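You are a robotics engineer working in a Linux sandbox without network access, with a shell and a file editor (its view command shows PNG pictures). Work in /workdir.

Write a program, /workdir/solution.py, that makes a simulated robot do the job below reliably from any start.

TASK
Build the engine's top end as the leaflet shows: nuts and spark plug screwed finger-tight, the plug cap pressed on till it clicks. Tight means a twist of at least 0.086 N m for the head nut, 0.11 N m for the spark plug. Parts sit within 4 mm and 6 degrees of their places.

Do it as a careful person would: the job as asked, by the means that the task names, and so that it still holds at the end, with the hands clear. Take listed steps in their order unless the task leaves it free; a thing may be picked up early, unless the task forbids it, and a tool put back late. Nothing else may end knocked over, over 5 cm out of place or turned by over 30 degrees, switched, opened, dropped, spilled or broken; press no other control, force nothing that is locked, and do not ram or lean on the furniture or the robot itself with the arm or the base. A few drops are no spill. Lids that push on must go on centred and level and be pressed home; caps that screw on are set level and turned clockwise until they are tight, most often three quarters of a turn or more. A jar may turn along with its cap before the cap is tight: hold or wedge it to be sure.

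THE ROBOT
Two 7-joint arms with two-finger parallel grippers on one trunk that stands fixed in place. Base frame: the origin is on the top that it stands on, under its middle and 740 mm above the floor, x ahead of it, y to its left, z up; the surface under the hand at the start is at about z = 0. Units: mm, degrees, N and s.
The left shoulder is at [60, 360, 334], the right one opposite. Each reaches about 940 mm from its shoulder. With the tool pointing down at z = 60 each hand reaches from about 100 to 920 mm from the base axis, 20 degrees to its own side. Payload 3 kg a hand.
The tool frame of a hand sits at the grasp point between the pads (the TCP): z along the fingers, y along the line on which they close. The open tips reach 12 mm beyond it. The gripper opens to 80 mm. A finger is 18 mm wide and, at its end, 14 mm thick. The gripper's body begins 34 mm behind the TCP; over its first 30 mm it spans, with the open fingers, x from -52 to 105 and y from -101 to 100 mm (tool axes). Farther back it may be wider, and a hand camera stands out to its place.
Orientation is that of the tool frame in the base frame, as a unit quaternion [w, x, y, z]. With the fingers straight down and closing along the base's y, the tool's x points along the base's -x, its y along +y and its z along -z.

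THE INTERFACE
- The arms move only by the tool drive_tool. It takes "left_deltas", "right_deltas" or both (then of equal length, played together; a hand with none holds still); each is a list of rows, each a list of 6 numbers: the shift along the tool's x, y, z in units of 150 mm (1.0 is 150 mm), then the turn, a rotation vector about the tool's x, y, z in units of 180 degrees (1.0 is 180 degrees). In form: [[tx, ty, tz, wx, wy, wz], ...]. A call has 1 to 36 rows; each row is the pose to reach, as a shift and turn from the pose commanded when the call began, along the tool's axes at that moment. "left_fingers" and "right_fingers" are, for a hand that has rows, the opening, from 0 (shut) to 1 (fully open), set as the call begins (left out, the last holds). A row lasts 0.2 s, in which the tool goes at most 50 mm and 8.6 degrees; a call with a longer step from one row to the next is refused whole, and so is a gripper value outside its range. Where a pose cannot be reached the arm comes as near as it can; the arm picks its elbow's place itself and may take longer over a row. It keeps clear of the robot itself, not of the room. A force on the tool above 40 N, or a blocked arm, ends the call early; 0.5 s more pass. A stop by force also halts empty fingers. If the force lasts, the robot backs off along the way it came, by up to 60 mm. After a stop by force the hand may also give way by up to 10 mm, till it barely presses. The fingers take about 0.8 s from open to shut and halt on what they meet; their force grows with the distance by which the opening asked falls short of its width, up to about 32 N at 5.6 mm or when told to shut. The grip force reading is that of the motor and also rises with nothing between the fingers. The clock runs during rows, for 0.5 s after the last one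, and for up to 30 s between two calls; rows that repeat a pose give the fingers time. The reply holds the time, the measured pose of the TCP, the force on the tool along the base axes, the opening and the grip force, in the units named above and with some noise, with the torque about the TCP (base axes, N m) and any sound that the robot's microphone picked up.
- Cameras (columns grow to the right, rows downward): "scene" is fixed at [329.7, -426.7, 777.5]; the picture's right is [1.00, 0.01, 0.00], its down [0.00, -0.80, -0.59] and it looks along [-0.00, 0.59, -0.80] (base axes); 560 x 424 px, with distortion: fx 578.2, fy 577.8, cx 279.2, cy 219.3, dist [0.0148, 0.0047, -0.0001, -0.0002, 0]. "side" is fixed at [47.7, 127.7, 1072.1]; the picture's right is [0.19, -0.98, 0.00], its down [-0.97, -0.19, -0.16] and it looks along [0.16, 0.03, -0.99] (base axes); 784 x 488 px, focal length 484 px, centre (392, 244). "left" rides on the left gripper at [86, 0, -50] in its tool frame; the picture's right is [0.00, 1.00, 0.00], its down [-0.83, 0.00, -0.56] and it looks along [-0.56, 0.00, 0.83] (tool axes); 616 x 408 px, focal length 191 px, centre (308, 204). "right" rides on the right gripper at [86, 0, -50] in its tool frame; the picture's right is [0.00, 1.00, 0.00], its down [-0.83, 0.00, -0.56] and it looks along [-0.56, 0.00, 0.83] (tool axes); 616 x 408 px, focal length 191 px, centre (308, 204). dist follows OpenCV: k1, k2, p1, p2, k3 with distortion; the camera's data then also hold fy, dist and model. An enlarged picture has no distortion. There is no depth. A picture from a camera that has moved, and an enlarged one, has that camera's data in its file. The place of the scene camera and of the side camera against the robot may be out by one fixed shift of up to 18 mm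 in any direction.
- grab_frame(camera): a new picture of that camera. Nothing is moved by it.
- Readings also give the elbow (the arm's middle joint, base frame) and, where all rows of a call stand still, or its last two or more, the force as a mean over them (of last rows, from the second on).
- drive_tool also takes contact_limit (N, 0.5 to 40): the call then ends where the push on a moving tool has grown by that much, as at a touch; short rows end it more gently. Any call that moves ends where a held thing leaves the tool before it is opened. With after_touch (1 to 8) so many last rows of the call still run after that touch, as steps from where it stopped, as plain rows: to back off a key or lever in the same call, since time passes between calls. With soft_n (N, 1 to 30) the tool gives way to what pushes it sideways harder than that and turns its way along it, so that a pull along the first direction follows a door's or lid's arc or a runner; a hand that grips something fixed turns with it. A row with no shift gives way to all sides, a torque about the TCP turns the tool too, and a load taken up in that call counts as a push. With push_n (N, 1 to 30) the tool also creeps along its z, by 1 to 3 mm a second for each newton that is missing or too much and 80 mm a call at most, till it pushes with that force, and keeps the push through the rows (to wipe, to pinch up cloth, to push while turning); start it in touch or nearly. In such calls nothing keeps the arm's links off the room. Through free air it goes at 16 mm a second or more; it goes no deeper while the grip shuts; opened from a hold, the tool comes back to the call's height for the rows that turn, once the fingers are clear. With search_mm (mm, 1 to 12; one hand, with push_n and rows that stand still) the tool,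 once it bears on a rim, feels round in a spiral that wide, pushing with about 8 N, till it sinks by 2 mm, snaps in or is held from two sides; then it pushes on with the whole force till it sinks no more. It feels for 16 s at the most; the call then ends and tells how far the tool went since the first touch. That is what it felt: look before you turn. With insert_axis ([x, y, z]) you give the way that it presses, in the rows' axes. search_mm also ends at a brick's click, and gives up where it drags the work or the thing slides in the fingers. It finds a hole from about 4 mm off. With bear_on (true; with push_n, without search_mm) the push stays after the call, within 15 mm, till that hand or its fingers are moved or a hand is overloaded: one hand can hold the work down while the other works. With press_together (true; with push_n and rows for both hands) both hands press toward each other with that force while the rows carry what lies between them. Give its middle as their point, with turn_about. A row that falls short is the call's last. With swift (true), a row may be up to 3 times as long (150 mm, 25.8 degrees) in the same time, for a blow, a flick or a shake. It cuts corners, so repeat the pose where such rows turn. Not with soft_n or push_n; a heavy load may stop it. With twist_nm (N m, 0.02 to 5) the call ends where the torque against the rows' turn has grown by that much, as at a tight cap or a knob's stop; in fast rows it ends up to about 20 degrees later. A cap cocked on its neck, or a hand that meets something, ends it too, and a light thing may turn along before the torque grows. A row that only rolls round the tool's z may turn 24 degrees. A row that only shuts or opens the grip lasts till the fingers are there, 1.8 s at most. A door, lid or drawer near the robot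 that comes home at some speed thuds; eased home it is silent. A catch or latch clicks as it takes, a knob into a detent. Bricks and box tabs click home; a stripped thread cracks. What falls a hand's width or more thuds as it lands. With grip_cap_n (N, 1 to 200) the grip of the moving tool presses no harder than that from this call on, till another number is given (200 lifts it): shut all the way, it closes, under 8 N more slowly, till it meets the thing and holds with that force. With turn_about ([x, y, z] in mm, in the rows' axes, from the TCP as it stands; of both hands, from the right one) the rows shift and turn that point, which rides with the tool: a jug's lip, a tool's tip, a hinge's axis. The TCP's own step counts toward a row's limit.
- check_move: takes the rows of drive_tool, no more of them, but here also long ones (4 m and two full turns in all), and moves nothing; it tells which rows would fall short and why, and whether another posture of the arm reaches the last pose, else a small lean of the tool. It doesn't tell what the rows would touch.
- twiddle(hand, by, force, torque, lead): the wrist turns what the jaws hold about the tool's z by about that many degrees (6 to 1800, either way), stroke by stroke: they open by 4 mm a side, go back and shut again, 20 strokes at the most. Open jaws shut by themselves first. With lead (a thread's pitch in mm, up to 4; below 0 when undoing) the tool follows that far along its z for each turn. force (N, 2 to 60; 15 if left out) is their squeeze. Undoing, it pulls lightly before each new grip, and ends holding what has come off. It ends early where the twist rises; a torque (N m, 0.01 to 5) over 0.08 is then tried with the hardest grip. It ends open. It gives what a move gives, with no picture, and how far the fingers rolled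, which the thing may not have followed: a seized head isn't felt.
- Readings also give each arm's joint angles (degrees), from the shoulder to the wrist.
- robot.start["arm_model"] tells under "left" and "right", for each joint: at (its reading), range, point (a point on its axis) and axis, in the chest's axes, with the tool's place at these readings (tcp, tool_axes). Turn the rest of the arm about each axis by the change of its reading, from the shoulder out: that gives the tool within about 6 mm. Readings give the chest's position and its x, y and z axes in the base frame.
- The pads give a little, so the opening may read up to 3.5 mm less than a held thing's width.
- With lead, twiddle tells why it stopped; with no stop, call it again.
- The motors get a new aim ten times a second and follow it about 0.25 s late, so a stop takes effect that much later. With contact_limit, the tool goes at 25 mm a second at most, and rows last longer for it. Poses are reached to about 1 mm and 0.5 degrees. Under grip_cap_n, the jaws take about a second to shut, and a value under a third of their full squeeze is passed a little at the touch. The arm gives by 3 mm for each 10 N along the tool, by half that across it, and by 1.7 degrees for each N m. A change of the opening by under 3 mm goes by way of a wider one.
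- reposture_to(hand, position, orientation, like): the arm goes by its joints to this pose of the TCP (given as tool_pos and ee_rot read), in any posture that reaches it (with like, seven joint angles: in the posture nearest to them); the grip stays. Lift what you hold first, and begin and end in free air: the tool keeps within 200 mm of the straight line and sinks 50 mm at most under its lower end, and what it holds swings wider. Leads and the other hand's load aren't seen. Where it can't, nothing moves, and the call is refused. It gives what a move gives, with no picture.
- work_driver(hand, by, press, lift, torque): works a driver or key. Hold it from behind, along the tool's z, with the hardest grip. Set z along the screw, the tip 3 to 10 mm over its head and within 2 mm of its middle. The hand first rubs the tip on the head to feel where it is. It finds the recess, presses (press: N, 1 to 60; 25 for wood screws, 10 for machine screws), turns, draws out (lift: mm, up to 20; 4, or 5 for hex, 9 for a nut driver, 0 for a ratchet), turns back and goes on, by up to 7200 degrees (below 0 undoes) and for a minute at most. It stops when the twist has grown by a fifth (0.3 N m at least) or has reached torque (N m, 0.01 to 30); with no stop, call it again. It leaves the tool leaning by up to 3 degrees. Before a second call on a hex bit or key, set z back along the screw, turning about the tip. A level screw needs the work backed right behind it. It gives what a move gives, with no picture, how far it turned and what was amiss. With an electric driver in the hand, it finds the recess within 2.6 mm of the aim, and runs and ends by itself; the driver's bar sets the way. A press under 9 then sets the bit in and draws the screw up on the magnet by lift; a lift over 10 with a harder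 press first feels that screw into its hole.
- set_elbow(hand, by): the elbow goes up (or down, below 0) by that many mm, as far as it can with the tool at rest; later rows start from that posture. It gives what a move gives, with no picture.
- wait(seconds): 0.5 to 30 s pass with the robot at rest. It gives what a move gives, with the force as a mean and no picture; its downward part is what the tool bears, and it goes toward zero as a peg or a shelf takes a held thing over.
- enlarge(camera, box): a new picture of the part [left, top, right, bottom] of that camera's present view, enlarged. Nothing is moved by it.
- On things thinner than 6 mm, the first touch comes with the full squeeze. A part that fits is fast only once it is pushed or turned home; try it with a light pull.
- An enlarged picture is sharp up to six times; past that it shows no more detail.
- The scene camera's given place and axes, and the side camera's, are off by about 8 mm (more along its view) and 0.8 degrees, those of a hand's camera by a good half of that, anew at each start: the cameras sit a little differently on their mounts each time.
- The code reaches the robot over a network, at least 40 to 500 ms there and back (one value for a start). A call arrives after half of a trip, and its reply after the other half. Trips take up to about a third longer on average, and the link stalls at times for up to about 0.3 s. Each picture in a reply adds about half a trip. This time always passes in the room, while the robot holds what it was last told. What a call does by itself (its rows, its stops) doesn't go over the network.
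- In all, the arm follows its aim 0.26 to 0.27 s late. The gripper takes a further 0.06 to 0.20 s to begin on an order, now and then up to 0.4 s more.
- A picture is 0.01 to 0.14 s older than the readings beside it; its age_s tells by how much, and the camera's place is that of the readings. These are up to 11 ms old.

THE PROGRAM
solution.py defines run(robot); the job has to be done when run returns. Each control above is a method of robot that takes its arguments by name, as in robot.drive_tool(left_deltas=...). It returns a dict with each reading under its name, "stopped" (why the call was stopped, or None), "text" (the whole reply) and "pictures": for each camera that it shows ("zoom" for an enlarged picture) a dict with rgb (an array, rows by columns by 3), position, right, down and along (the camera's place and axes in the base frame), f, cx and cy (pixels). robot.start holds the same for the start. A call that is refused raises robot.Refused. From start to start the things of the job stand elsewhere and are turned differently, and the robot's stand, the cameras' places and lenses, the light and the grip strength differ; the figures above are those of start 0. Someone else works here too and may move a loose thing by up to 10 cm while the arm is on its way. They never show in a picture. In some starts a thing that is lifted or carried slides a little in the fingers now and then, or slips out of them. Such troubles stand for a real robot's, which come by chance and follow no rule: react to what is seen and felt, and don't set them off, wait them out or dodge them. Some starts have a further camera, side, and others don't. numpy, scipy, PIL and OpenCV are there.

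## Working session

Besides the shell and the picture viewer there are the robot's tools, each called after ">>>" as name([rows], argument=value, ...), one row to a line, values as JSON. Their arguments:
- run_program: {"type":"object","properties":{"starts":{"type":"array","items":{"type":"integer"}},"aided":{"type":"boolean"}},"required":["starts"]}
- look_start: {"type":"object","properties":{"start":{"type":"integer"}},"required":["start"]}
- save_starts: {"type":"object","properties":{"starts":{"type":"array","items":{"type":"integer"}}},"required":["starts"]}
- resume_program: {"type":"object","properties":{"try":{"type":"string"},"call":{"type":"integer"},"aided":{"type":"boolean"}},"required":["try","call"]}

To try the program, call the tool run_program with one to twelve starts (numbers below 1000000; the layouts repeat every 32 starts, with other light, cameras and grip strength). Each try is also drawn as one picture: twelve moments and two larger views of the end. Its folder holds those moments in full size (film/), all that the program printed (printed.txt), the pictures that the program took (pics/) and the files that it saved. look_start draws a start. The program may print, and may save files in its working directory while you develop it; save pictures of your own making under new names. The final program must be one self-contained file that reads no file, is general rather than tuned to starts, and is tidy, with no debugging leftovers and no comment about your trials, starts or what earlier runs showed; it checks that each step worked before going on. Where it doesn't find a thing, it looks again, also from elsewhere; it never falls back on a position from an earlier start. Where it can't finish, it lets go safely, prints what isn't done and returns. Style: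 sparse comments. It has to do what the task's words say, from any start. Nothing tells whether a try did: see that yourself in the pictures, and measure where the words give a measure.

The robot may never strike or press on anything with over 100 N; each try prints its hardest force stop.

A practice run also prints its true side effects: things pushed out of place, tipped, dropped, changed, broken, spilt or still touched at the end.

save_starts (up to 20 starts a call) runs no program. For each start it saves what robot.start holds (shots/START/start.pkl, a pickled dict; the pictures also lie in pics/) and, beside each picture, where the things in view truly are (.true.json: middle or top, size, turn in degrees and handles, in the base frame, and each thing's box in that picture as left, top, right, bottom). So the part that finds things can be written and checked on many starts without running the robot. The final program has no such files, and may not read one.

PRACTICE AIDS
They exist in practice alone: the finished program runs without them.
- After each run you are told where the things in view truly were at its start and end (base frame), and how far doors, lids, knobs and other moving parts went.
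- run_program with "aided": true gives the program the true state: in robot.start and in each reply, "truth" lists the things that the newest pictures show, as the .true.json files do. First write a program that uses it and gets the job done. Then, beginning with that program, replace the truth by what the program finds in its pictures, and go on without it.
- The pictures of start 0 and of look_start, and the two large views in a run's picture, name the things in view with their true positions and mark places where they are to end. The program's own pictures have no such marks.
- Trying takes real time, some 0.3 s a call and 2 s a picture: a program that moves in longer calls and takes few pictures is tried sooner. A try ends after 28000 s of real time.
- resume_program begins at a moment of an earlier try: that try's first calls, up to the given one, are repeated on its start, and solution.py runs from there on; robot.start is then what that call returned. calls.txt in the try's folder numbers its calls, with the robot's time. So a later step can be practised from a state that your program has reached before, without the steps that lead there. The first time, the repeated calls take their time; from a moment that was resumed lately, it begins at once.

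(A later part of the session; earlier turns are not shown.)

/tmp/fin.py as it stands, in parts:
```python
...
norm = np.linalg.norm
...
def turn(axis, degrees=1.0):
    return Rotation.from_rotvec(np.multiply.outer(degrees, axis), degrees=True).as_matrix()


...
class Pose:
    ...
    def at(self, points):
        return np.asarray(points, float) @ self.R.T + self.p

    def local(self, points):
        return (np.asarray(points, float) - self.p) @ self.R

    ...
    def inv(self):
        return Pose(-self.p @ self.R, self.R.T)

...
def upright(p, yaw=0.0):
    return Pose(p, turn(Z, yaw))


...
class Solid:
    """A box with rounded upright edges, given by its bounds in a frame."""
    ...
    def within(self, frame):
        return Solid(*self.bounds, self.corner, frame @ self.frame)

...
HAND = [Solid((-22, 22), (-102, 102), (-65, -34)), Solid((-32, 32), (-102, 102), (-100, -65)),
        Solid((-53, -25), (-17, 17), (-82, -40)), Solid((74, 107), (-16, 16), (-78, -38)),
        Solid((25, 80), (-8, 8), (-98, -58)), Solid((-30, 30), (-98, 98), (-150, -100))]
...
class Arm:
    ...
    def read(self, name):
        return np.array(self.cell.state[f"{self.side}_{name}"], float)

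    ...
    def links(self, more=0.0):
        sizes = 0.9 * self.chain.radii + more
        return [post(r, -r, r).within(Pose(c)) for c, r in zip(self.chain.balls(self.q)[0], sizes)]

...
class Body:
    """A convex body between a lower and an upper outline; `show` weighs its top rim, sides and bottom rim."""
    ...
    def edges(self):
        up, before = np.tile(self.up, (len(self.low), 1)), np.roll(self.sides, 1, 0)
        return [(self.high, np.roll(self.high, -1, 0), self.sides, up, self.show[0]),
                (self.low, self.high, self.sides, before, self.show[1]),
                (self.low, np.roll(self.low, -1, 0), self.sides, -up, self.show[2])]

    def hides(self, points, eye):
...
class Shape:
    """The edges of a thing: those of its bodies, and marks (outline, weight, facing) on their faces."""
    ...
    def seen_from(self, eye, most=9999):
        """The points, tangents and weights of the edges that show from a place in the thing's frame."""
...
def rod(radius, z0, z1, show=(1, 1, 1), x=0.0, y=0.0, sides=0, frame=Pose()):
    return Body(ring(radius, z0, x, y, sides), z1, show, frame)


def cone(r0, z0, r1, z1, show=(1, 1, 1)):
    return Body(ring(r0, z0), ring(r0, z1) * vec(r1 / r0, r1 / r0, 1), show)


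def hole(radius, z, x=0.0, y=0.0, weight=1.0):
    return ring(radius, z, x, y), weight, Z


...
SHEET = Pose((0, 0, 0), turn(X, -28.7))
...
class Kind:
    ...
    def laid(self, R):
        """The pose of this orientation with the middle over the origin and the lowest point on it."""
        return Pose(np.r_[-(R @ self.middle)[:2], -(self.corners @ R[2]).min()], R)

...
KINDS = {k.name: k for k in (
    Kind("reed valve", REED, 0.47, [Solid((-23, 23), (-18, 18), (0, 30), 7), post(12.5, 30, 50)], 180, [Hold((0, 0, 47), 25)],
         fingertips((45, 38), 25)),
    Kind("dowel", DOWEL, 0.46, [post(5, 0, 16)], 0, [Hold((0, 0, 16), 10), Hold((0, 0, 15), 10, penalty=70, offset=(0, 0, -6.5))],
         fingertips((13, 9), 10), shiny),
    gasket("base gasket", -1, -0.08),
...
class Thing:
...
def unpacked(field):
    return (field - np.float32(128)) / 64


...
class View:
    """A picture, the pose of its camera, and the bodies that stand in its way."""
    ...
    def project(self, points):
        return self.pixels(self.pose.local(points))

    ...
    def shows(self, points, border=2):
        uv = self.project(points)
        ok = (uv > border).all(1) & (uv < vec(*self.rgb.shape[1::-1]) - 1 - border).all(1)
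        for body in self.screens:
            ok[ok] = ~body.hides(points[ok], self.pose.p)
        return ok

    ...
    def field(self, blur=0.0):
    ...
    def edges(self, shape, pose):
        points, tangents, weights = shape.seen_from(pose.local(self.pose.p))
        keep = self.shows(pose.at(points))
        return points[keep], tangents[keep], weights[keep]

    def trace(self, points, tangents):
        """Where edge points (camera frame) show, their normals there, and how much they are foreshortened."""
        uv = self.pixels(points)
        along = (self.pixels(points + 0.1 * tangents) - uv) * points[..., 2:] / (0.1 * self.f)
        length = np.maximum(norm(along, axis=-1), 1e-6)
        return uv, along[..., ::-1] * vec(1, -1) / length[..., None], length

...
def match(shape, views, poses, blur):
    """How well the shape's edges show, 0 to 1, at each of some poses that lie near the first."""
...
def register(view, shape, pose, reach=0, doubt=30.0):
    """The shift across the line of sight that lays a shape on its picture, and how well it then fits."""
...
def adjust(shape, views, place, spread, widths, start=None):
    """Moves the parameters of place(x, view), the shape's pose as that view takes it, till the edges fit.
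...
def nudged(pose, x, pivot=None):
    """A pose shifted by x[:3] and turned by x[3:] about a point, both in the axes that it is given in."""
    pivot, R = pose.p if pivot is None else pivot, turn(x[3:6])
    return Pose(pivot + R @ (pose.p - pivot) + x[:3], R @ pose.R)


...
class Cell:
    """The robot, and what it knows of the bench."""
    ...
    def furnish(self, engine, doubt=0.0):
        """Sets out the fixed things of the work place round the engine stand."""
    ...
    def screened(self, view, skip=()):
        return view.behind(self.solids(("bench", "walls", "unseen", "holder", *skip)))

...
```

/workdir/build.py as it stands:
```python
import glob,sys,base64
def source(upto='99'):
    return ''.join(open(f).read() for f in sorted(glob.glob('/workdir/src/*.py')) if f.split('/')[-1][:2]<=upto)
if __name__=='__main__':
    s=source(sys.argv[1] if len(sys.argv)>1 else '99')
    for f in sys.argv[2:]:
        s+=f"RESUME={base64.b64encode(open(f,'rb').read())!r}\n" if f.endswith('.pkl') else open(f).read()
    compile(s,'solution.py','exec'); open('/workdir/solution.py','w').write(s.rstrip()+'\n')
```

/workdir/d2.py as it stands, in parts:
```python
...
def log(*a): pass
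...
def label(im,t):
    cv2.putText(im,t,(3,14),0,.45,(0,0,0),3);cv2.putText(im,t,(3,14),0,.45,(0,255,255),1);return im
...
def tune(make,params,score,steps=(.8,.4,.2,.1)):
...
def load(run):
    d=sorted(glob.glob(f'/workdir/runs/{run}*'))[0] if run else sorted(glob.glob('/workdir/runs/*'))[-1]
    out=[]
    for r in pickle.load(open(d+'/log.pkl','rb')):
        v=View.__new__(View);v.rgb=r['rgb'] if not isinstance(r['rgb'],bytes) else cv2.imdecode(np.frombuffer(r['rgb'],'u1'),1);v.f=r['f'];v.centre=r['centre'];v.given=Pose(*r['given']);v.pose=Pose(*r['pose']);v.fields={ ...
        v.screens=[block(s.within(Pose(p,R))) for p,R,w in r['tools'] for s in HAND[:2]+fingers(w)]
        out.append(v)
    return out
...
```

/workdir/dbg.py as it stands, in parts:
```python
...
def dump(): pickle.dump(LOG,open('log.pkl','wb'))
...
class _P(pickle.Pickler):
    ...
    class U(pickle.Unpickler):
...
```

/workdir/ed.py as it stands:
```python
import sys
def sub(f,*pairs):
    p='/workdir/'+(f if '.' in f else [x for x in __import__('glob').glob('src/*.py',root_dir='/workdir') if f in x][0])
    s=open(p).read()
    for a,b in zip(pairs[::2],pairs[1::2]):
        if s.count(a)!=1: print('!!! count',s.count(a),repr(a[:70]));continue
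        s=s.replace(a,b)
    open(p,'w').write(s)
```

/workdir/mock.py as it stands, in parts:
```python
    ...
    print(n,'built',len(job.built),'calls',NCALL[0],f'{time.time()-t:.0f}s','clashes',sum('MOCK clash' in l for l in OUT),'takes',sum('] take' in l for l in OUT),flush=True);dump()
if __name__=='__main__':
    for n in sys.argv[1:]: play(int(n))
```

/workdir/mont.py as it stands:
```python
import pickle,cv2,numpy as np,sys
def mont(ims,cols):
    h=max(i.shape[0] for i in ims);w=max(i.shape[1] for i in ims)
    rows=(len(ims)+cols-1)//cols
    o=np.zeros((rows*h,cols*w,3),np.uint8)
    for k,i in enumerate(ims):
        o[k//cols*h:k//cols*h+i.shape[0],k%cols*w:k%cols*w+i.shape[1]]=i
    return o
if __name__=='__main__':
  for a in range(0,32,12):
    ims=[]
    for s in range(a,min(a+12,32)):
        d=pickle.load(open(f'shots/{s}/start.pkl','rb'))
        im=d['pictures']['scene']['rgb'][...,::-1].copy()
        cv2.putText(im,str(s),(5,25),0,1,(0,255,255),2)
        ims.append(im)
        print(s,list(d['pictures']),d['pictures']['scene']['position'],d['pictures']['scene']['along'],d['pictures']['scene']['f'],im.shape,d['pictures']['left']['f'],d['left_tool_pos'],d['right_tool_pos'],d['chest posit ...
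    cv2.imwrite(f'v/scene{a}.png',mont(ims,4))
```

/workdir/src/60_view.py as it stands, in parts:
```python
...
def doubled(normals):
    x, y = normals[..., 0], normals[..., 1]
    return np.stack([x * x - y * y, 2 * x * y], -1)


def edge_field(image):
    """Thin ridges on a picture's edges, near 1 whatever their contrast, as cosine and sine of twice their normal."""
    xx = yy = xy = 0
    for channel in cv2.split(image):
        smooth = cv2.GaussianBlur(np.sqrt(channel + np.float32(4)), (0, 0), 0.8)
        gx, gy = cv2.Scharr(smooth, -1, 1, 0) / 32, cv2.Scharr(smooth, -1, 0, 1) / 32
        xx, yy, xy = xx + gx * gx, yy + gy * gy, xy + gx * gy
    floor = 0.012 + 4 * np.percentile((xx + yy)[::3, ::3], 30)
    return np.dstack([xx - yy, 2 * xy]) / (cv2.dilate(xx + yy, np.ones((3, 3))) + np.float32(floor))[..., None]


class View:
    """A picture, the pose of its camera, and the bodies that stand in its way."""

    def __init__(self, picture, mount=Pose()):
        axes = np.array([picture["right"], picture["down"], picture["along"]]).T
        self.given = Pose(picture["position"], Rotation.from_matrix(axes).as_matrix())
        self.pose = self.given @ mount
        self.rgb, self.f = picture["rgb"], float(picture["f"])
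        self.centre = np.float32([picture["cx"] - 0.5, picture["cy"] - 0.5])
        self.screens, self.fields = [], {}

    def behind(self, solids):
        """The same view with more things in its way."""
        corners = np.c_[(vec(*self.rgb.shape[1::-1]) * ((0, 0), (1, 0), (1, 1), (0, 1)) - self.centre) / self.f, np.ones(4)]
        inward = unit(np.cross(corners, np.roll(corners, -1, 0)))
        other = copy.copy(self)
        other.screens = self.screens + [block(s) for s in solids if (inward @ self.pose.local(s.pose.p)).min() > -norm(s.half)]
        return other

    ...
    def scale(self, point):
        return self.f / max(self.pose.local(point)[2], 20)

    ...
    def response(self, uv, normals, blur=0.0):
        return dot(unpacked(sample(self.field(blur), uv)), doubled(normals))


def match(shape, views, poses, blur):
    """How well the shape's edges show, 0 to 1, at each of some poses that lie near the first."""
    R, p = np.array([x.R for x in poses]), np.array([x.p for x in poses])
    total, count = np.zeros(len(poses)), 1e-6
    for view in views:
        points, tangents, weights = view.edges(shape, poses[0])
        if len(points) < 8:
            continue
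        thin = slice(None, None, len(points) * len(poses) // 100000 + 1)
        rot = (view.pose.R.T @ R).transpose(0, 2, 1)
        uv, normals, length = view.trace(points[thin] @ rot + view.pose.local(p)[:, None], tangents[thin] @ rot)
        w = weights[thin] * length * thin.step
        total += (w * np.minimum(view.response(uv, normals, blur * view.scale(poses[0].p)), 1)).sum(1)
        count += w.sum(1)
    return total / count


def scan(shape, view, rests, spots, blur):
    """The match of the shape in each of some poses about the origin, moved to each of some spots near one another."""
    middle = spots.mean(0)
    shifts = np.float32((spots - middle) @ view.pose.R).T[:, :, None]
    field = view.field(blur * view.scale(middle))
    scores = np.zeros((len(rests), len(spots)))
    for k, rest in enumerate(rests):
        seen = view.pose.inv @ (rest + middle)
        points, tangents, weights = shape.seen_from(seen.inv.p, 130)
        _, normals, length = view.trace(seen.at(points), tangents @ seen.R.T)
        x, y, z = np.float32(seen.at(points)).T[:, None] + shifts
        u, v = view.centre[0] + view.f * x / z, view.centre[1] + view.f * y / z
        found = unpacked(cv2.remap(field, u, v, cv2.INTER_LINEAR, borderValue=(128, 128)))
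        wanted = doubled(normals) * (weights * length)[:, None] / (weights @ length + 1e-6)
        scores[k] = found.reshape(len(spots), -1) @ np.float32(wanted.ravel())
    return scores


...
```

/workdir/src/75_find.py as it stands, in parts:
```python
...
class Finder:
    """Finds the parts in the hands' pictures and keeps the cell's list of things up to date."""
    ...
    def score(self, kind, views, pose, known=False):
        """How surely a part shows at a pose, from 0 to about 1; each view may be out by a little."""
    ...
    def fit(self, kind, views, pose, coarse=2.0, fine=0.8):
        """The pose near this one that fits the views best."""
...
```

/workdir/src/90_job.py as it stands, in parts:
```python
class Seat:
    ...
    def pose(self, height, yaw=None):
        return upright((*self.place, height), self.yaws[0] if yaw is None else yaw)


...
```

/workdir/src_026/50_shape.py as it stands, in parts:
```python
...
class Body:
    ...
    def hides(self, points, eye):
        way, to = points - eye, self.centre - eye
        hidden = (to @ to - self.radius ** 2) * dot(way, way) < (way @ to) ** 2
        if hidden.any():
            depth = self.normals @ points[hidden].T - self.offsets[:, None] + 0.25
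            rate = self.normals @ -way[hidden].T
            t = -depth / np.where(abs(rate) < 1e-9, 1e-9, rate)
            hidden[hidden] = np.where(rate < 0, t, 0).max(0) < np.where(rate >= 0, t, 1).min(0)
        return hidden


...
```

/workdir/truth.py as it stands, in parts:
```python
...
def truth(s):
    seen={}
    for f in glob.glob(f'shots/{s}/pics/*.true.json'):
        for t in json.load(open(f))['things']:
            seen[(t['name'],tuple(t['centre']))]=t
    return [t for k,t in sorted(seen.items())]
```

View /workdir/v/a.png

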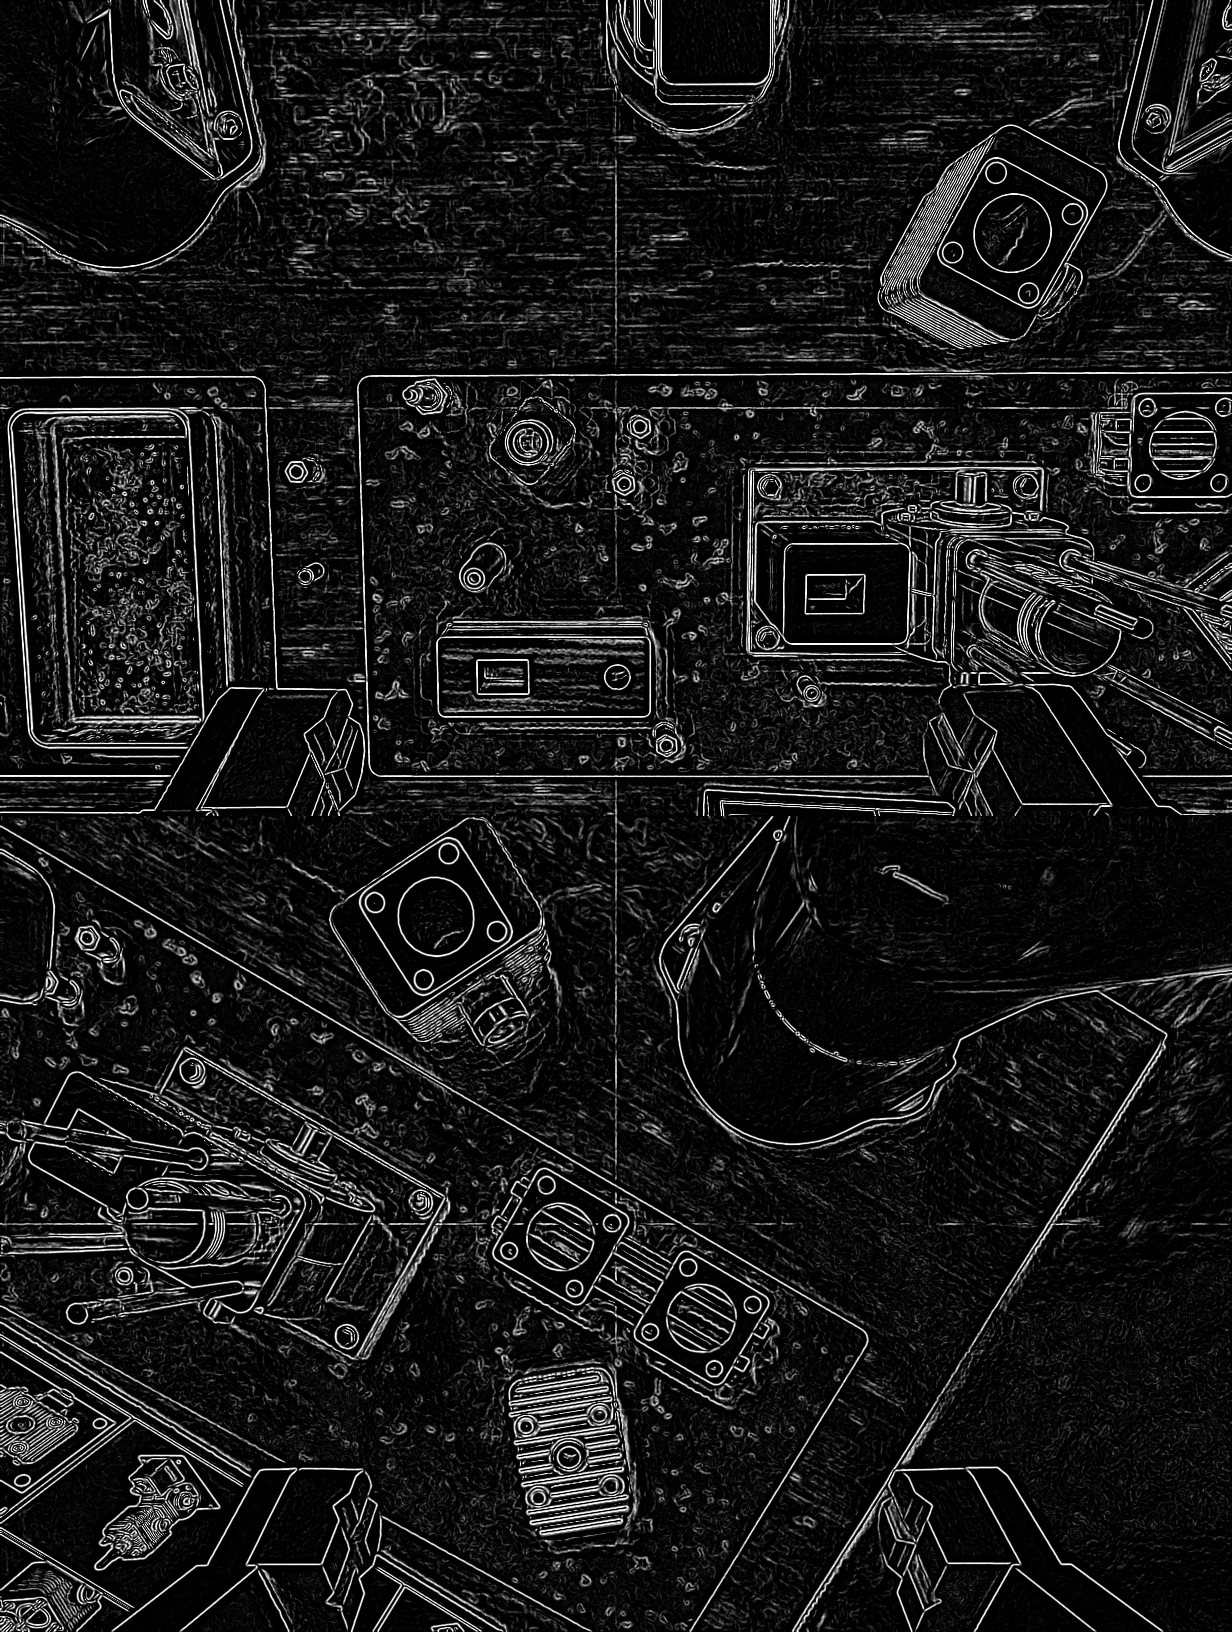

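```bash
cd /workdir; cp -r src src_027; cat > e3.py <<'E'
from ed import sub
s=open('src/60_view.py').read()
a=s.index('def edge_field');b=s.index('class View')
s=s[:a]+'''def edge_field(image):
    """Thin ridges on a picture's sharp edges, near 1 whatever their contrast, as cosine and sine of twice their normal."""
    xx = yy = xy = soft = 0
    for channel in cv2.split(image):
        smooth = cv2.GaussianBlur(np.sqrt(channel + np.float32(4)), (0, 0), 0.8)
        gx, gy = cv2.Scharr(smooth, -1, 1, 0) / 32, cv2.Scharr(smooth, -1, 0, 1) / 32
        xx, yy, xy = xx + gx * gx, yy + gy * gy, xy + gx * gy
        soft = soft + cv2.GaussianBlur(gx, (0, 0), SOFT) ** 2 + cv2.GaussianBlur(gy, (0, 0), SOFT) ** 2
    sharp = np.maximum(np.sqrt(xx + yy) - np.sqrt(soft), 0) ** 2
    floor = np.float32(FLOOR[0] + FLOOR[1] * np.percentile(sharp[::3, ::3], 60))
    return np.dstack([xx - yy, 2 * xy]) * (sharp / (xx + yy + 1e-6) / (cv2.dilate(sharp, np.ones((3, 3))) + floor))[..., None]


SOFT, FLOOR = 3.0, (0.01, 4)


def by_direction(normals, weights):
    """Shares out the weights of edge points among six directions."""
    return weights[..., None] * (normals @ (turn(Z, np.arange(0, 180, 30)) @ X)[:, :2].T) ** 4


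def all_round(sums, weights):
    """One score from the sums of edges by direction, in which the weakest counts for half: a mere line scores low."""
    total = weights.sum(-1, keepdims=True) + 1e-6
    return (sums.sum(-1) / total[..., 0] + (sums / (weights + 0.004 * total)).min(-1)) / 2


'''+s[b:]
open('src/60_view.py','w').write(s)
sub('60_','total, count = np.zeros(len(poses)), 1e-6','sums, counts = np.zeros((2, len(poses), 6))',
'''        w = weights[thin] * length * thin.step
        total += (w * np.minimum(view.response(uv, normals, blur * view.scale(poses[0].p)), 1)).sum(1)
        count += w.sum(1)
    return total / count
''','''        shares = by_direction(normals, weights[thin] * length * thin.step)
        sums += np.einsum("np,npd->nd", np.minimum(view.response(uv, normals, blur * view.scale(poses[0].p)), 1), shares)
        counts += shares.sum(1)
    return all_round(sums, counts)
''','''        wanted = doubled(normals) * (weights * length)[:, None] / (weights @ length + 1e-6)
        scores[k] = found.reshape(len(spots), -1) @ np.float32(wanted.ravel())
''','''        shares = by_direction(normals, weights * length)
        wanted = np.float32(doubled(normals)[:, :, None] * shares[:, None]).reshape(-1, 6)
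        scores[k] = all_round(found.reshape(len(spots), -1) @ wanted, shares.sum(0))
''','len(poses) // 100000','len(poses) // 60000')
sub('50_','''            t = -depth / np.where(abs(rate) < 1e-9, 1e-9, rate)
            hidden[hidden] = np.where(rate < 0, t, 0).max(0) < np.where(rate >= 0, t, 1).min(0)
''','''            rate[abs(rate) < 1e-9] = 1e-9
            t = -depth / rate
            hidden[hidden] = np.where(rate < 0, t, 0).max(0) < np.where(rate > 0, t, 1).min(0)
''')
E
python3 e3.py
cat > bench.py <<'E'
"""Survey sets with truth."""
from d2 import *
import re
from truth import truth
NAMES={'hollow dowel':'dowel','cylinder barrel':'barrel','cylinder head':'head','head nut':'nut'}
class Rb:
    def __init__(s,n): s.start=pickle.load(open(f'/workdir/shots/{n%32}/start.pkl','rb'))
SETS=[d.split('/')[-1] for d in sorted(glob.glob('runs/019*')+glob.glob('runs/020*')+glob.glob('runs/02[6-9]*')+glob.glob('runs/03*')) if d!='runs/019_start61' and glob.glob(d+'/log.pkl')]
def setup(run,first=0):
    n=int(run.split('start')[1]);A=[v for v in load(run) if 'engine' in v.rec]
    V=A[first:first+(3 if run[:3] in('026','027') else 4)]
    cell=Cell(Rb(n));cell.furnish(Pose(*V[0].rec['engine']))
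    T={}
    for t in truth(36 if n%32==4 else n%32)+[t for v in V for t in v.rec['truth'] or []]: T[(t['name'],tuple(t['centre']))]=t
    T=list(T.values())
    for v in V:
        for a,q,(p,R,w) in zip(cell.arms,v.rec['q'],v.rec['tools']):
            cell.state[a.side+'_joint angles']=q
        me=cell.arms[v.rec['hand']=='right'];o=me.other
        v.screens=v.behind(me.base+me.links()[:-5]+o.base+o.links()+[s.within(Pose(*v.rec['tools'][o.side=='right'][:2])) for s in HAND[2:]]).screens
    u=[t for t in T if t['name']=='top end leaflet'][0];U=upright(u['centre'][:2]+[0],u['yaw'])@Pose((0,-97,0))
    cell.leaf=U;cell.fixed['leaflet']=[Solid((-220,220),(-3,160),(-20,308),0,U@SHEET)]
    return cell,V,[dict(t,name=NAMES.get(t['name'],t['name'])) for t in T if NAMES.get(t['name'],t['name']) in KINDS]
def true_pose(t):
    k=KINDS[t['name']]
    if t['tilt']>10: return k.laid(turn(Z,t['yaw'])@turn(Y,t['tilt']))+np.r_[t['centre'][:2],max(0,t['foot_top_z'][0])]
    P=upright(t['centre'][:2]+[t['foot_top_z'][0]],t['yaw'])
    return P@Pose((0,12,0)) if k.name=='barrel' else P
def is_true(T,t):
    k,p=t.kind,t.pose
    m=p.at(k.middle-(0,12*(k.name=='barrel'),0));u=min(T,key=lambda u:norm(m-u['centre']));d=norm(m-u['centre'])
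    return u['name']==k.name and d<5,u,d
E
cat > t9.py <<'E'
from bench import *
S={}
for run in SETS[int(sys.argv[1])::2]:
    cell,V,T=setup(run);F=Finder(cell)
    things=[Thing(KINDS[t['name']],true_pose(t)) for t in T];out=[]
    for t,u in zip(things,T):
        cell.things=[x for x in things if x is not t];W=[cell.screened(v) for v in V]
        if u['tilt']>10: continue
        p=F.fit(t.kind,W,t.pose,1.5);s=F.score(t.kind,W,p,True)*t.kind.usual
        S.setdefault(t.kind.name,[]).append(s);out.append(f'{t.kind.name[:6]} {s:.2f}')
    print(run,*out,flush=True)
for k,v in S.items(): print(k,np.percentile(v,(0,10,50,90)))
E
export OMP_NUM_THREADS=1; (python3 t9.py 0 > o0.txt & python3 t9.py 1 > o1.txt; wait); cat o0.txt o1.txt
```

```text
Traceback (most recent call last):
  File "/workdir/t9.py", line 4, in <module>
    cell,V,T=setup(run);F=Finder(cell)
             ~~~~~^^^^^
  File "/workdir/bench.py", line 17, in setup
    for a,q,(p,R,w) in zip(cell.arms,v.rec['q'],v.rec['tools']):
                                     ~~~~~^^^^^
KeyError: 'q'
Traceback (most recent call last):
  File "/workdir/t9.py", line 4, in <module>
    cell,V,T=setup(run);F=Finder(cell)
             ~~~~~^^^^^
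  File "/workdir/bench.py", line 17, in setup
    for a,q,(p,R,w) in zip(cell.arms,v.rec['q'],v.rec['tools']):
                                     ~~~~~^^^^^
KeyError: 'q'
```

```bash
cd /workdir; python3 - <<'E'
from ed import sub
sub('bench.py',"    for v in V:\n        for a,q","    for v in V:\n        if 'q' not in v.rec:\n            v.screens=v.behind([s for a in cell.arms for s in a.base]).screens;continue\n        for a,q")
E
export OMP_NUM_THREADS=1; (python3 t9.py 0 > o0.txt & python3 t9.py 1 > o1.txt; wait); cat o0.txt o1.txt
```

```text
019_start14 base g 0.54 barrel 0.37 head 0.40 head g 0.48 nut 0.43 nut 0.47 nut 0.44 nut 0.41 dowel 0.42 dowel 0.42 reed v 0.38 spark  0.22
019_start9 base g 0.56 barrel 0.47 head 0.38 head g 0.51 nut 0.45 nut 0.44 nut 0.45 nut 0.00 dowel 0.44 dowel 0.39 plug c 0.48 reed v 0.36 spark  0.28
020_start10 base g 0.58 barrel 0.51 head 0.41 head g 0.53 nut 0.43 nut 0.41 nut 0.44 nut 0.35 dowel 0.37 dowel 0.43 plug c 0.48 reed v 0.44 spark  0.24
020_start13 base g 0.56 barrel 0.50 head 0.36 head g 0.51 nut 0.41 nut 0.45 nut 0.45 nut 0.43 dowel 0.35 dowel 0.36 plug c 0.49 reed v 0.35 spark  0.24
020_start19 base g 0.53 barrel 0.44 head 0.41 head g 0.49 nut 0.44 nut 0.48 nut 0.43 nut 0.38 dowel 0.20 dowel 0.35 plug c 0.43 reed v 0.35 spark  0.25
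020_start27 base g 0.57 barrel 0.46 head 0.38 head g 0.52 nut 0.42 nut 0.47 nut 0.43 nut 0.42 dowel 0.42 dowel 0.37 plug c 0.48 reed v 0.38
020_start31 base g 0.56 barrel 0.52 head 0.40 head g 0.50 nut 0.42 nut 0.44 nut 0.40 nut 0.47 dowel 0.37 dowel 0.30 plug c 0.50 reed v 0.32 spark  0.28
020_start61 base g 0.54 barrel 0.46 head 0.47 head g 0.51 nut 0.37 nut 0.45 nut 0.42 nut 0.36 dowel 0.28 dowel 0.34 plug c 0.45 reed v 0.34 spark  0.25
027_start128 base g 0.60 barrel 0.42 head 0.42 head g 0.50 nut 0.42 nut 0.40 nut 0.41 nut 0.35 dowel 0.31 dowel 0.27 plug c 0.43 reed v 0.39 spark  0.24
027_start131 base g 0.53 barrel 0.32 head 0.47 head g 0.45 nut 0.39 nut 0.38 nut 0.38 nut 0.37 dowel 0.34 dowel 0.32 plug c 0.45 reed v 0.32 spark  0.12
027_start137 base g 0.60 barrel 0.48 head 0.38 head g 0.48 nut 0.42 nut 0.45 nut 0.31 nut 0.00 dowel 0.36 dowel 0.33 plug c 0.43 reed v 0.36 spark  0.23
027_start145 base g 0.58 barrel 0.50 head 0.40 head g 0.47 nut 0.37 nut 0.42 nut 0.37 nut 0.38 dowel 0.30 dowel 0.30 plug c 0.44 reed v 0.27 spark  0.27
027_start149 base g 0.62 barrel 0.51 head 0.40 head g 0.52 nut 0.37 nut 0.40 nut 0.39 nut 0.42 dowel 0.40 dowel 0.37 plug c 0.46 reed v 0.43 spark  0.24
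base gasket [0.53 0.53 0.56 0.6 ]
barrel [0.32 0.38 0.47 0.51]
head [0.36 0.38 0.4  0.46]
head gasket [0.45 0.47 0.5  0.52]
nut [0.   0.36 0.42 0.45]
dowel [0.2  0.29 0.36 0.42]
reed valve [0.27 0.32 0.36 0.43]
spark plug [0.12 0.22 0.24 0.28]
plug cap [0.43 0.43 0.46 0.49]
019_start4 base g 0.56 barrel 0.50 head 0.39 head g 0.50 nut 0.42 nut 0.41 nut 0.41 nut 0.41 dowel 0.37 dowel 0.38 plug c 0.48 reed v 0.34
020_start1 base g 0.57 barrel 0.51 head 0.41 head g 0.49 nut 0.41 nut 0.48 nut 0.41 nut 0.39 dowel 0.32 dowel 0.38 plug c 0.44 reed v 0.41 spark  0.24
020_start11 base g 0.55 barrel 0.50 head 0.39 head g 0.49 nut 0.44 nut 0.46 nut 0.47 nut 0.43 dowel 0.38 dowel 0.39 plug c 0.52 reed v 0.40 spark  0.28
020_start16 base g 0.57 barrel 0.45 head 0.44 head g 0.51 nut 0.44 nut 0.44 nut 0.48 nut 0.43 dowel 0.30 dowel 0.41 plug c 0.51 reed v 0.42 spark  0.25
020_start22 base g 0.54 barrel 0.45 head 0.34 head g 0.48 nut 0.39 nut 0.46 nut 0.45 nut 0.42 dowel 0.33 dowel 0.38 plug c 0.50 reed v 0.37 spark  0.26
020_start28 base g 0.54 barrel 0.45 head 0.39 head g 0.48 nut 0.45 nut 0.46 nut 0.37 nut 0.37 dowel 0.33 dowel 0.32 plug c 0.47 reed v 0.42 spark  0.25
020_start5 base g 0.58 barrel 0.49 head 0.36 head g 0.51 nut 0.40 nut 0.44 nut 0.32 nut 0.38 dowel 0.34 dowel 0.44 plug c 0.47 reed v 0.43
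026_start103 base g 0.62 barrel 0.51 head 0.46 head g 0.54 nut 0.41 nut 0.41 nut 0.39 nut 0.46 dowel 0.35 dowel 0.40 plug c 0.44 reed v 0.40 spark  0.22
027_start130 base g 0.58 barrel 0.46 head 0.44 head g 0.47 nut 0.39 nut 0.40 nut 0.41 nut 0.39 dowel 0.34 dowel 0.32 plug c 0.46 reed v 0.33 spark  0.22
027_start134 base g 0.62 barrel 0.48 head 0.52 head g 0.54 nut 0.38 nut 0.38 nut 0.41 nut 0.35 dowel 0.38 dowel 0.36 plug c 0.48 reed v 0.39 spark  0.20
027_start140 base g 0.59 barrel 0.50 head 0.40 head g 0.48 nut 0.37 nut 0.42 nut 0.43 nut 0.39 dowel 0.33 dowel 0.27 plug c 0.39 reed v 0.40 spark  0.22
027_start147 base g 0.55 barrel 0.44 head 0.41 head g 0.46 nut 0.38 nut 0.39 nut 0.41 nut 0.40 dowel 0.00 dowel 0.28 plug c 0.28 reed v 0.32 spark  0.16
027_start153 base g 0.55 barrel 0.47 head 0.47 head g 0.46 nut 0.42 nut 0.38 nut 0.43 nut 0.37 dowel 0.31 dowel 0.28 plug c 0.44 reed v 0.28 spark  0.18
base gasket [0.54 0.54 0.57 0.61]
barrel [0.44 0.45 0.48 0.51]
head [0.34 0.36 0.41 0.47]
head gasket [0.46 0.47 0.49 0.54]
nut [0.32 0.37 0.41 0.46]
dowel [0.   0.28 0.34 0.4 ]
plug cap [0.28 0.4  0.47 0.51]
reed valve [0.28 0.32 0.4  0.42]
spark plug [0.16 0.18 0.22 0.26]
```

```bash
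cd /workdir; cat > v2.py <<'E'
from bench import *
ims=[]
def crop(v,k,p,txt,marks):
    a=v.project(p.at(k.corners));c=(a.min(0)+a.max(0))/2;h=np.ptp(a,axis=0).max()*.65+4;s=220/(2*h);M=np.array([[s,0,-(c[0]-h)*s],[0,s,-(c[1]-h)*s]])
    im=cv2.warpAffine(v.rgb[...,::-1],M,(220,220),flags=cv2.INTER_CUBIC)
    e=cv2.warpAffine(np.uint8(np.clip(255*norm(unpacked(v.field()),axis=-1),0,255)),M,(220,220),flags=cv2.INTER_CUBIC);e=np.dstack([e]*3)
    for u in (v.project(p.at(v.edges(k.shape,p)[0]))-(c-h))*s: cv2.circle(e,(int(u[0]*16),int(u[1]*16)),12,(0,0,255),-1,cv2.LINE_AA,4)
    return np.vstack([label(im,txt),e])
if __name__=='__main__':
  name=sys.argv[1]
  for run in sys.argv[2:]:
    cell,V,T=setup([s for s in SETS if s.endswith('start'+run)][0]);F=Finder(cell)
    for u in T:
        if u['name']!=name: continue
        k=KINDS[name];W=[cell.screened(v) for v in V];p=F.fit(k,W,true_pose(u),1.5)
        for v in W:
            if v.shows(p.at([k.middle]))[0]:
                sh,fit=register(v,k.shape,p,doubt=.8);ims.append(crop(v,k,p+sh,f'{run} {fit:.2f}',1))
  cv2.imwrite('v/a.png',mont(ims[:21],7))
E
python3 v2.py 'spark plug' 131 153 147 134 130 14 1 145 10
```

```text
(no output)
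```

View /workdir/v/a.png

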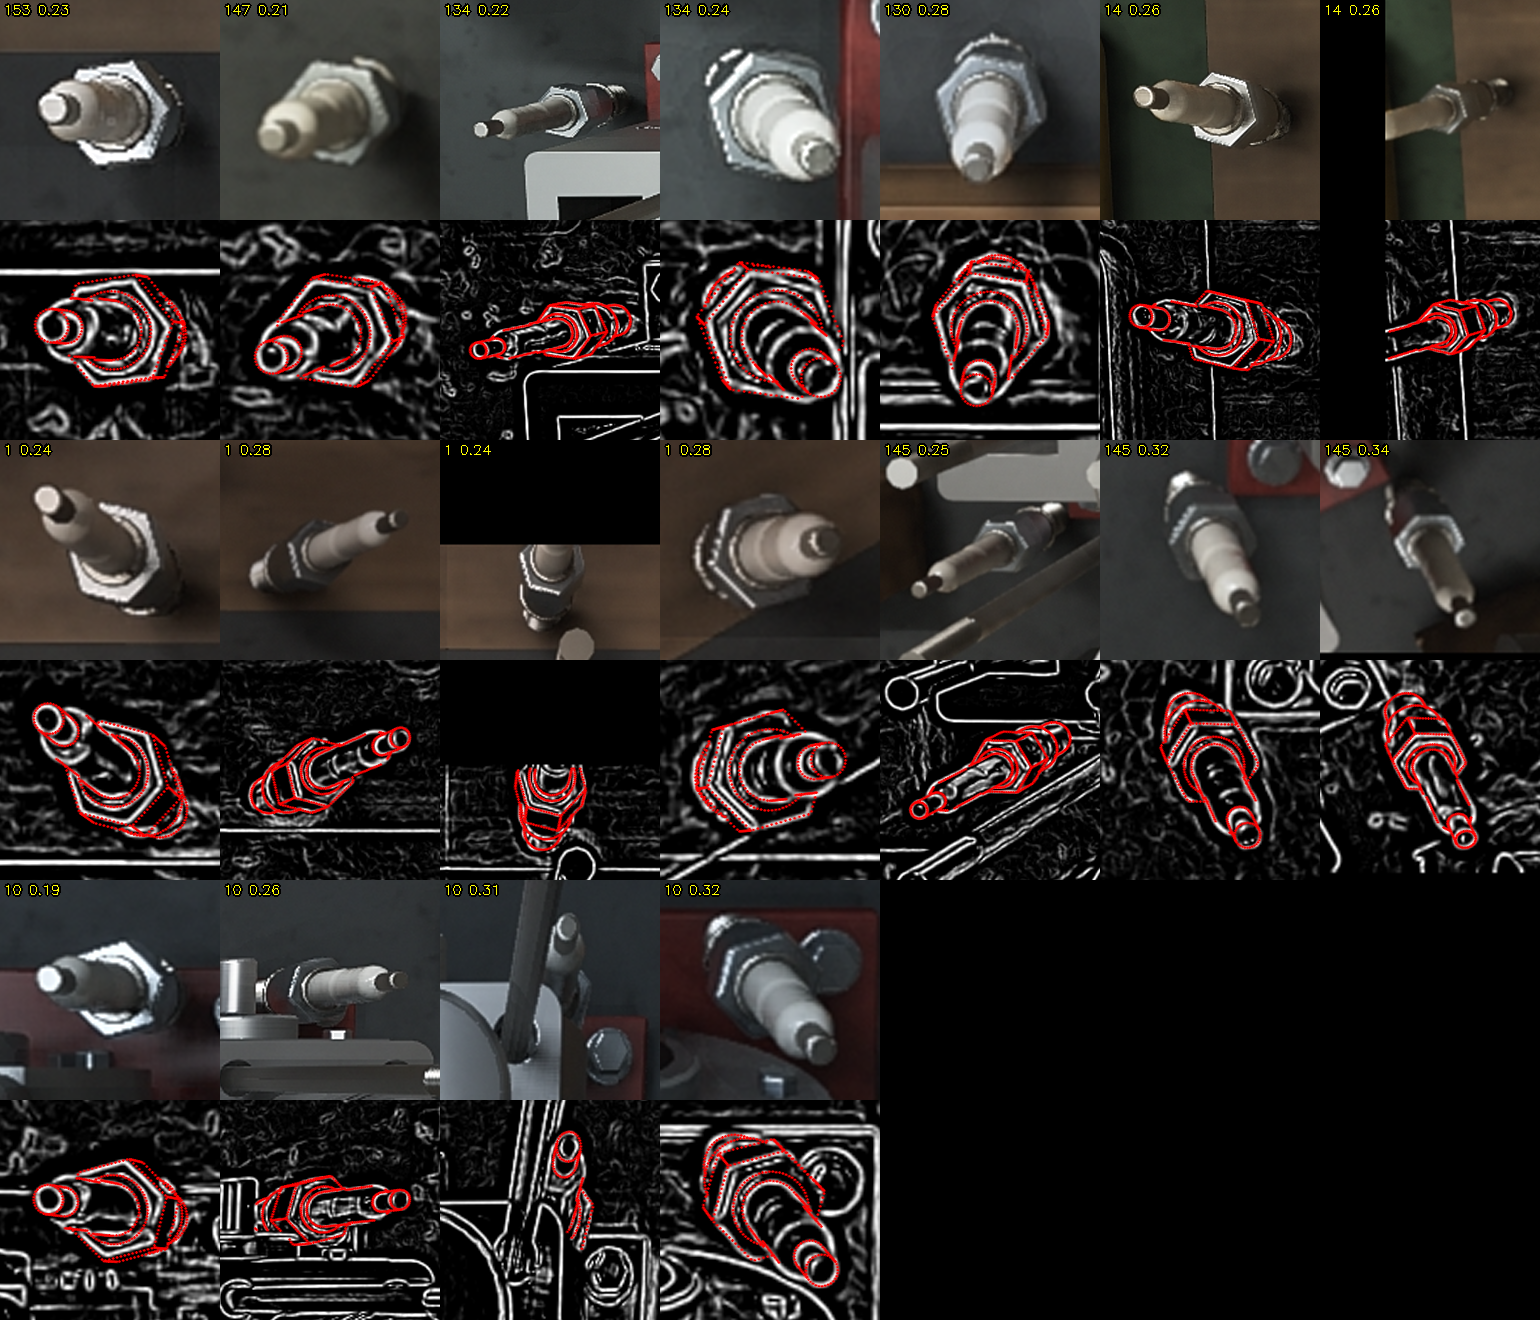

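```bash
cd /workdir; cat > mk.py <<'E'
"""Crops of true parts: survey views and close views."""
from bench import *
D={}
def cut(v,k,p,tag):
    a=v.project(p.at(k.corners));lo=np.maximum(a.min(0)-30,0).astype(int);hi=(a.max(0)+30).astype(int)
    sh=v.edges(k.shape,p)[2].sum()/k.shape.seen_from(p.local(v.pose.p))[2].sum()
    if sh<.6: return
    near=[b for b in v.screens if b.hides(p.at(k.skin),v.pose.p).any()]
    D.setdefault(k.name,[]).append(dict(rgb=v.rgb[lo[1]:hi[1],lo[0]:hi[0]].copy(),field=v.field()[lo[1]:hi[1],lo[0]:hi[0]].copy(),f=v.f,centre=np.float32(v.centre-lo),cam=(v.pose.p,v.pose.R),pose=(p.p,p.R),tag=tag,screens=[b.__dict__ for b in near]))
for run in SETS:
    cell,V,T=setup(run);F=Finder(cell)
    things=[Thing(KINDS[t['name']],true_pose(t)) for t in T]
    for t,u in zip(things,T):
        cell.things=[x for x in things if x is not t];W=[cell.screened(v) for v in V]
        if u['tilt']>10: continue
        p=F.fit(t.kind,W,t.pose,1.5)
        for v in W: cut(v,t.kind,p+register(v,t.kind.shape,p,doubt=.8)[0],'far '+run)
    if run[-3:] in('103','130','131','134','149'):
        for v in load(run):
            for n,p,R in v.rec['items']:
                if n in KINDS and n==v.rec['tag'] and 'gasket' not in n and (Pose(p,R).p[2]<20 or norm(v.pose.p-p)<170):
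                    k=KINDS[n];P=Pose(p,R)
                    if match(k.shape,[v],[P],.3)[0]>.17: cut(v,k,P,('near ' if p[2]<20 else 'hand ')+run)
pickle.dump(D,open('crops.pkl','wb'));print({k:len(v) for k,v in D.items()})
E
python3 mk.py; cat > tn.py <<'E'
from d2 import *
D=pickle.load(open('crops.pkl','rb'))
def data(n):
    out=[]
    for r in D[n]:
        v=View.__new__(View);v.rgb=r['rgb'];v.fields={None:r['field']};v.f=r['f'];v.centre=r['centre'];v.pose=Pose(*r['cam']);v.screens=[]
        for d in r['screens']: b=Body.__new__(Body);b.__dict__=d;v.screens.append(b)
        out.append([v,Pose(*r['pose']),r['tag'][:4].strip()])
    return out
def refit(sh,S,spin):
    for s in S:
        v,p=s[:2];x=adjust(sh,[v],lambda x,_:nudged(p,x),(1,1,.2,.1,.1,spin),(.5,.25));s[1]=nudged(p,x)
def scores(sh,S): return np.array([match(sh,[v],[p],.3)[0] for v,p,_ in S])
def report(sh,S):
    s=scores(sh,S);t=np.array([x[2] for x in S])
    print(*[f'{k} {(t==k).sum()} {np.percentile(s[t==k],(5,50,95))}' for k in ('far','near','hand') if (t==k).any()])
def groups(bodies,marks,S):
    import copy
    for i,b in enumerate(bodies):
        row=[]
        for j in range(3):
            B=[copy.copy(x) for x in bodies]
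            for x in B: x.show=(0,0,0)
            B[i].show=tuple(np.eye(3)[j]);row.append(gm(Shape(B,[],.7),S))
        print(i,b.show,b.low[0].round(1),b.high[0,2],*row)
    for m in marks:
        B=[copy.copy(x) for x in bodies]
        for x in B: x.show=(0,0,0)
        print('mark',m[0][0].round(1),m[1],gm(Shape(B,[m],.7),S))
def gm(sh,S):
    t=c=0
    for v,p,_ in S:
        pts,tn,w=v.edges(sh,p)
        if len(pts)<2: continue
        seen=v.pose.inv@p;uv,n,l=v.trace(seen.at(pts),tn@seen.R.T);t+=(w*l*v.response(uv,n,.3*v.scale(p.p))).sum();c+=(w*l).sum()
    return f'{t/(c+1e-6):5.2f}({c/len(S):3.0f})'
def fit_model(name,make,P,spin=2,most=45):
    S=data(name);far=[s for s in S if s[2]=='far'];S=far[::len(far)//most+1]+[s for s in S if s[2]!='far'][:30]
    report(KINDS[name].shape,S)
    for steps in ((.6,.3),(.3,.15)):
        refit(Shape(*make(**P),.8),S,spin)
        P,b=tune(lambda **p:Shape(*make(**p),.8),P,lambda sh:scores(sh,S).mean(),steps)
    print(P);sh=Shape(*make(**P),.8);refit(sh,S,spin);report(sh,S);groups(*make(**P),S)
if __name__=='__main__':
  if sys.argv[1]=='plug':
    def make(r0,z0,r1,z1,h,z2,ht,z3,rc,z4,r2,z5,r3,z6,r4,z7,r5,z8,r6,z9):
        return [rod(r0,0,z0,(0,1,.5)),rod(r1,z0,z1,(0,1,.3)),rod(h,z1,z2,(0.3,.7,.3),sides=6),rod(ht,z2,z3,(1,0,0),sides=6),rod(rc,z3,z4,(.5,0,0)),rod(r2,z4,z5,(0,1,.5)),
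            rod(r3,z5,z6,(0,1,0)),cone(r3,z6,r4,z7,(0,1,0)),cone(r4,z7,r5,z8,(0,1,0)),rod(r6,z8,z9,(2,1,.5))],[]
    fit_model('spark plug',make,dict(r0=6.8,z0=12,r1=9.2,z1=22,h=10.4,z2=30.5,ht=9.8,z3=31.5,rc=7.8,z4=33.5,r2=5.9,z5=46,r3=5.4,z6=60,r4=4.8,z7=63,r5=3.2,z8=64.5,r6=3,z9=72.5))
  else:
    for n in ('reed valve','dowel','nut','plug cap'):
        print(n);S=data(n);S=S[::len(S)//80+1];report(KINDS[n].shape,S);groups(KINDS[n].shape.bodies,{'reed valve':[hole(8,50)],'dowel':[hole(4,16)],'nut':[hole(4.2,18)],'plug cap':[hole(3.5,49)]}[n],S)
E
export OMP_NUM_THREADS=1; (python3 tn.py plug > o0.txt & python3 tn.py x > o1.txt; wait); cat o0.txt o1.txt
```

```text
{'base gasket': 65, 'barrel': 71, 'head': 72, 'head gasket': 93, 'nut': 309, 'dowel': 161, 'reed valve': 77, 'spark plug': 66, 'plug cap': 67}
far 26 [0.21 0.28 0.32] near 10 [0.25 0.27 0.35] hand 5 [0.24 0.26 0.28]
{'r0': 6.65, 'z0': 11.4, 'r1': 9.35, 'z1': 22.45, 'h': 9.95, 'z2': 31.7, 'ht': 9.8, 'z3': 31.5, 'rc': 8.1, 'z4': 32.9, 'r2': 5.9, 'z5': 47.8, 'r3': 5.7, 'z6': 58.05, 'r4': 5.1, 'z7': 63.6, 'r5': 2.3, 'z8': 64.35, 'r6': 2.7, 'z9': 71.9}
far 26 [0.28 0.4  0.48] near 10 [0.31 0.36 0.41] hand 5 [0.21 0.25 0.27]
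0 (0, 1, 0.5) [6.7 0.  0. ] 11.4  0.00(  0)  0.18(  1)  0.21( 14)
1 (0, 1, 0.3) [ 9.4  0.  11.4] 22.45  0.00(  0)  0.21(  4)  0.28( 24)
2 (0.3, 0.7, 0.3) [11.5  0.  22.4] 31.7  0.46( 50)  0.15( 16)  0.16( 30)
3 (1, 0, 0) [11.3  0.  31.7] 31.5  0.48( 49)  0.22(  0)  0.43( 20)
4 (0.5, 0, 0) [ 8.1  0.  31.5] 32.9  0.37( 34)  0.41(  1)  0.35( 23)
5 (0, 1, 0.5) [ 6.   0.  32.9] 47.8  0.15( 21)  0.48( 14)  0.32( 17)
6 (0, 1, 0) [ 5.8  0.  47.8] 58.05  0.18( 22)  0.47( 11)  0.10( 17)
7 (0, 1, 0) [ 5.8  0.  58. ] 63.6  0.13( 26)  0.47(  6)  0.12( 19)
8 (0, 1, 0) [ 5.2  0.  63.6] 64.35  0.00(  0)  0.00(  0)  0.12( 26)
9 (2, 1, 0.5) [ 2.7  0.  64.4] 71.9  0.40( 16)  0.28(  9)  0.47(  8)
reed valve
far 61 [0.34 0.43 0.51] near 10 [0.43 0.44 0.46] hand 6 [0.35 0.4  0.41]
0 (0, 0.5, 0.5) [15.  3.  0.] 20.0  0.00(  0)  0.14(  5)  0.13(  4)
1 (0, 0.5, 0) [15.   9.6 20. ] 25.0  0.00(  0)  0.00(  0)  0.00(  0)
2 (1, 0.5, 1) [23. 11. 25.] 30.0  0.47(127)  0.43(  5)  0.49( 63)
3 (1, 1, 0.3) [12.5  0.  30. ] 49.5  0.38( 74)  0.47( 18)  0.37( 35)
mark [ 8.  0. 50.] 1.0  0.51( 48)
dowel
far 44 [0.28 0.41 0.5 ] near 4 [0.36 0.41 0.42] hand 6 [0.26 0.29 0.37]
0 (1, 1, 1) [5.1 0.  0. ] 16.0  0.49( 30)  0.40( 16)  0.49( 15)
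mark [ 4.1  0.  16. ] 1.0  0.36( 24)
nut
far 63 [0.39 0.49 0.54] near 10 [0.41 0.46 0.51] hand 5 [0.41 0.44 0.47]
0 (0.5, 0, 1) [7.4 0.  0.5] 1.4  0.35( 28)  0.29(  1)  0.34( 21)
1 (1.5, 0.6, 0) [7.3 0.  1.2] 18.0  0.66( 42)  0.21( 31)  0.17( 20)
mark [ 4.3  0.  18. ] 1.0  0.55( 26)
plug cap
far 55 [0.46 0.53 0.6 ] near 8 [0.41 0.43 0.46] hand 4 [0.4  0.42 0.43]
0 (0.5, 1, 1) [10.4  0.   0. ] 9.0  0.28( 41)  0.64(  9)  0.63( 30)
1 (0, 1, 0) [10.4  0.   9. ] 12.0  0.05( 31)  0.35(  0)  0.28( 41)
2 (0.5, 1, 0) [ 9.2  0.  12. ] 43.5  0.34( 50)  0.60( 32)  0.02( 27)
3 (1, 1, 0) [ 9.2  0.  43.5] 49.0  0.63( 36)  0.54(  3)  0.33( 48)
mark [ 3.5  0.  49. ] 1.0  0.63( 21)
```

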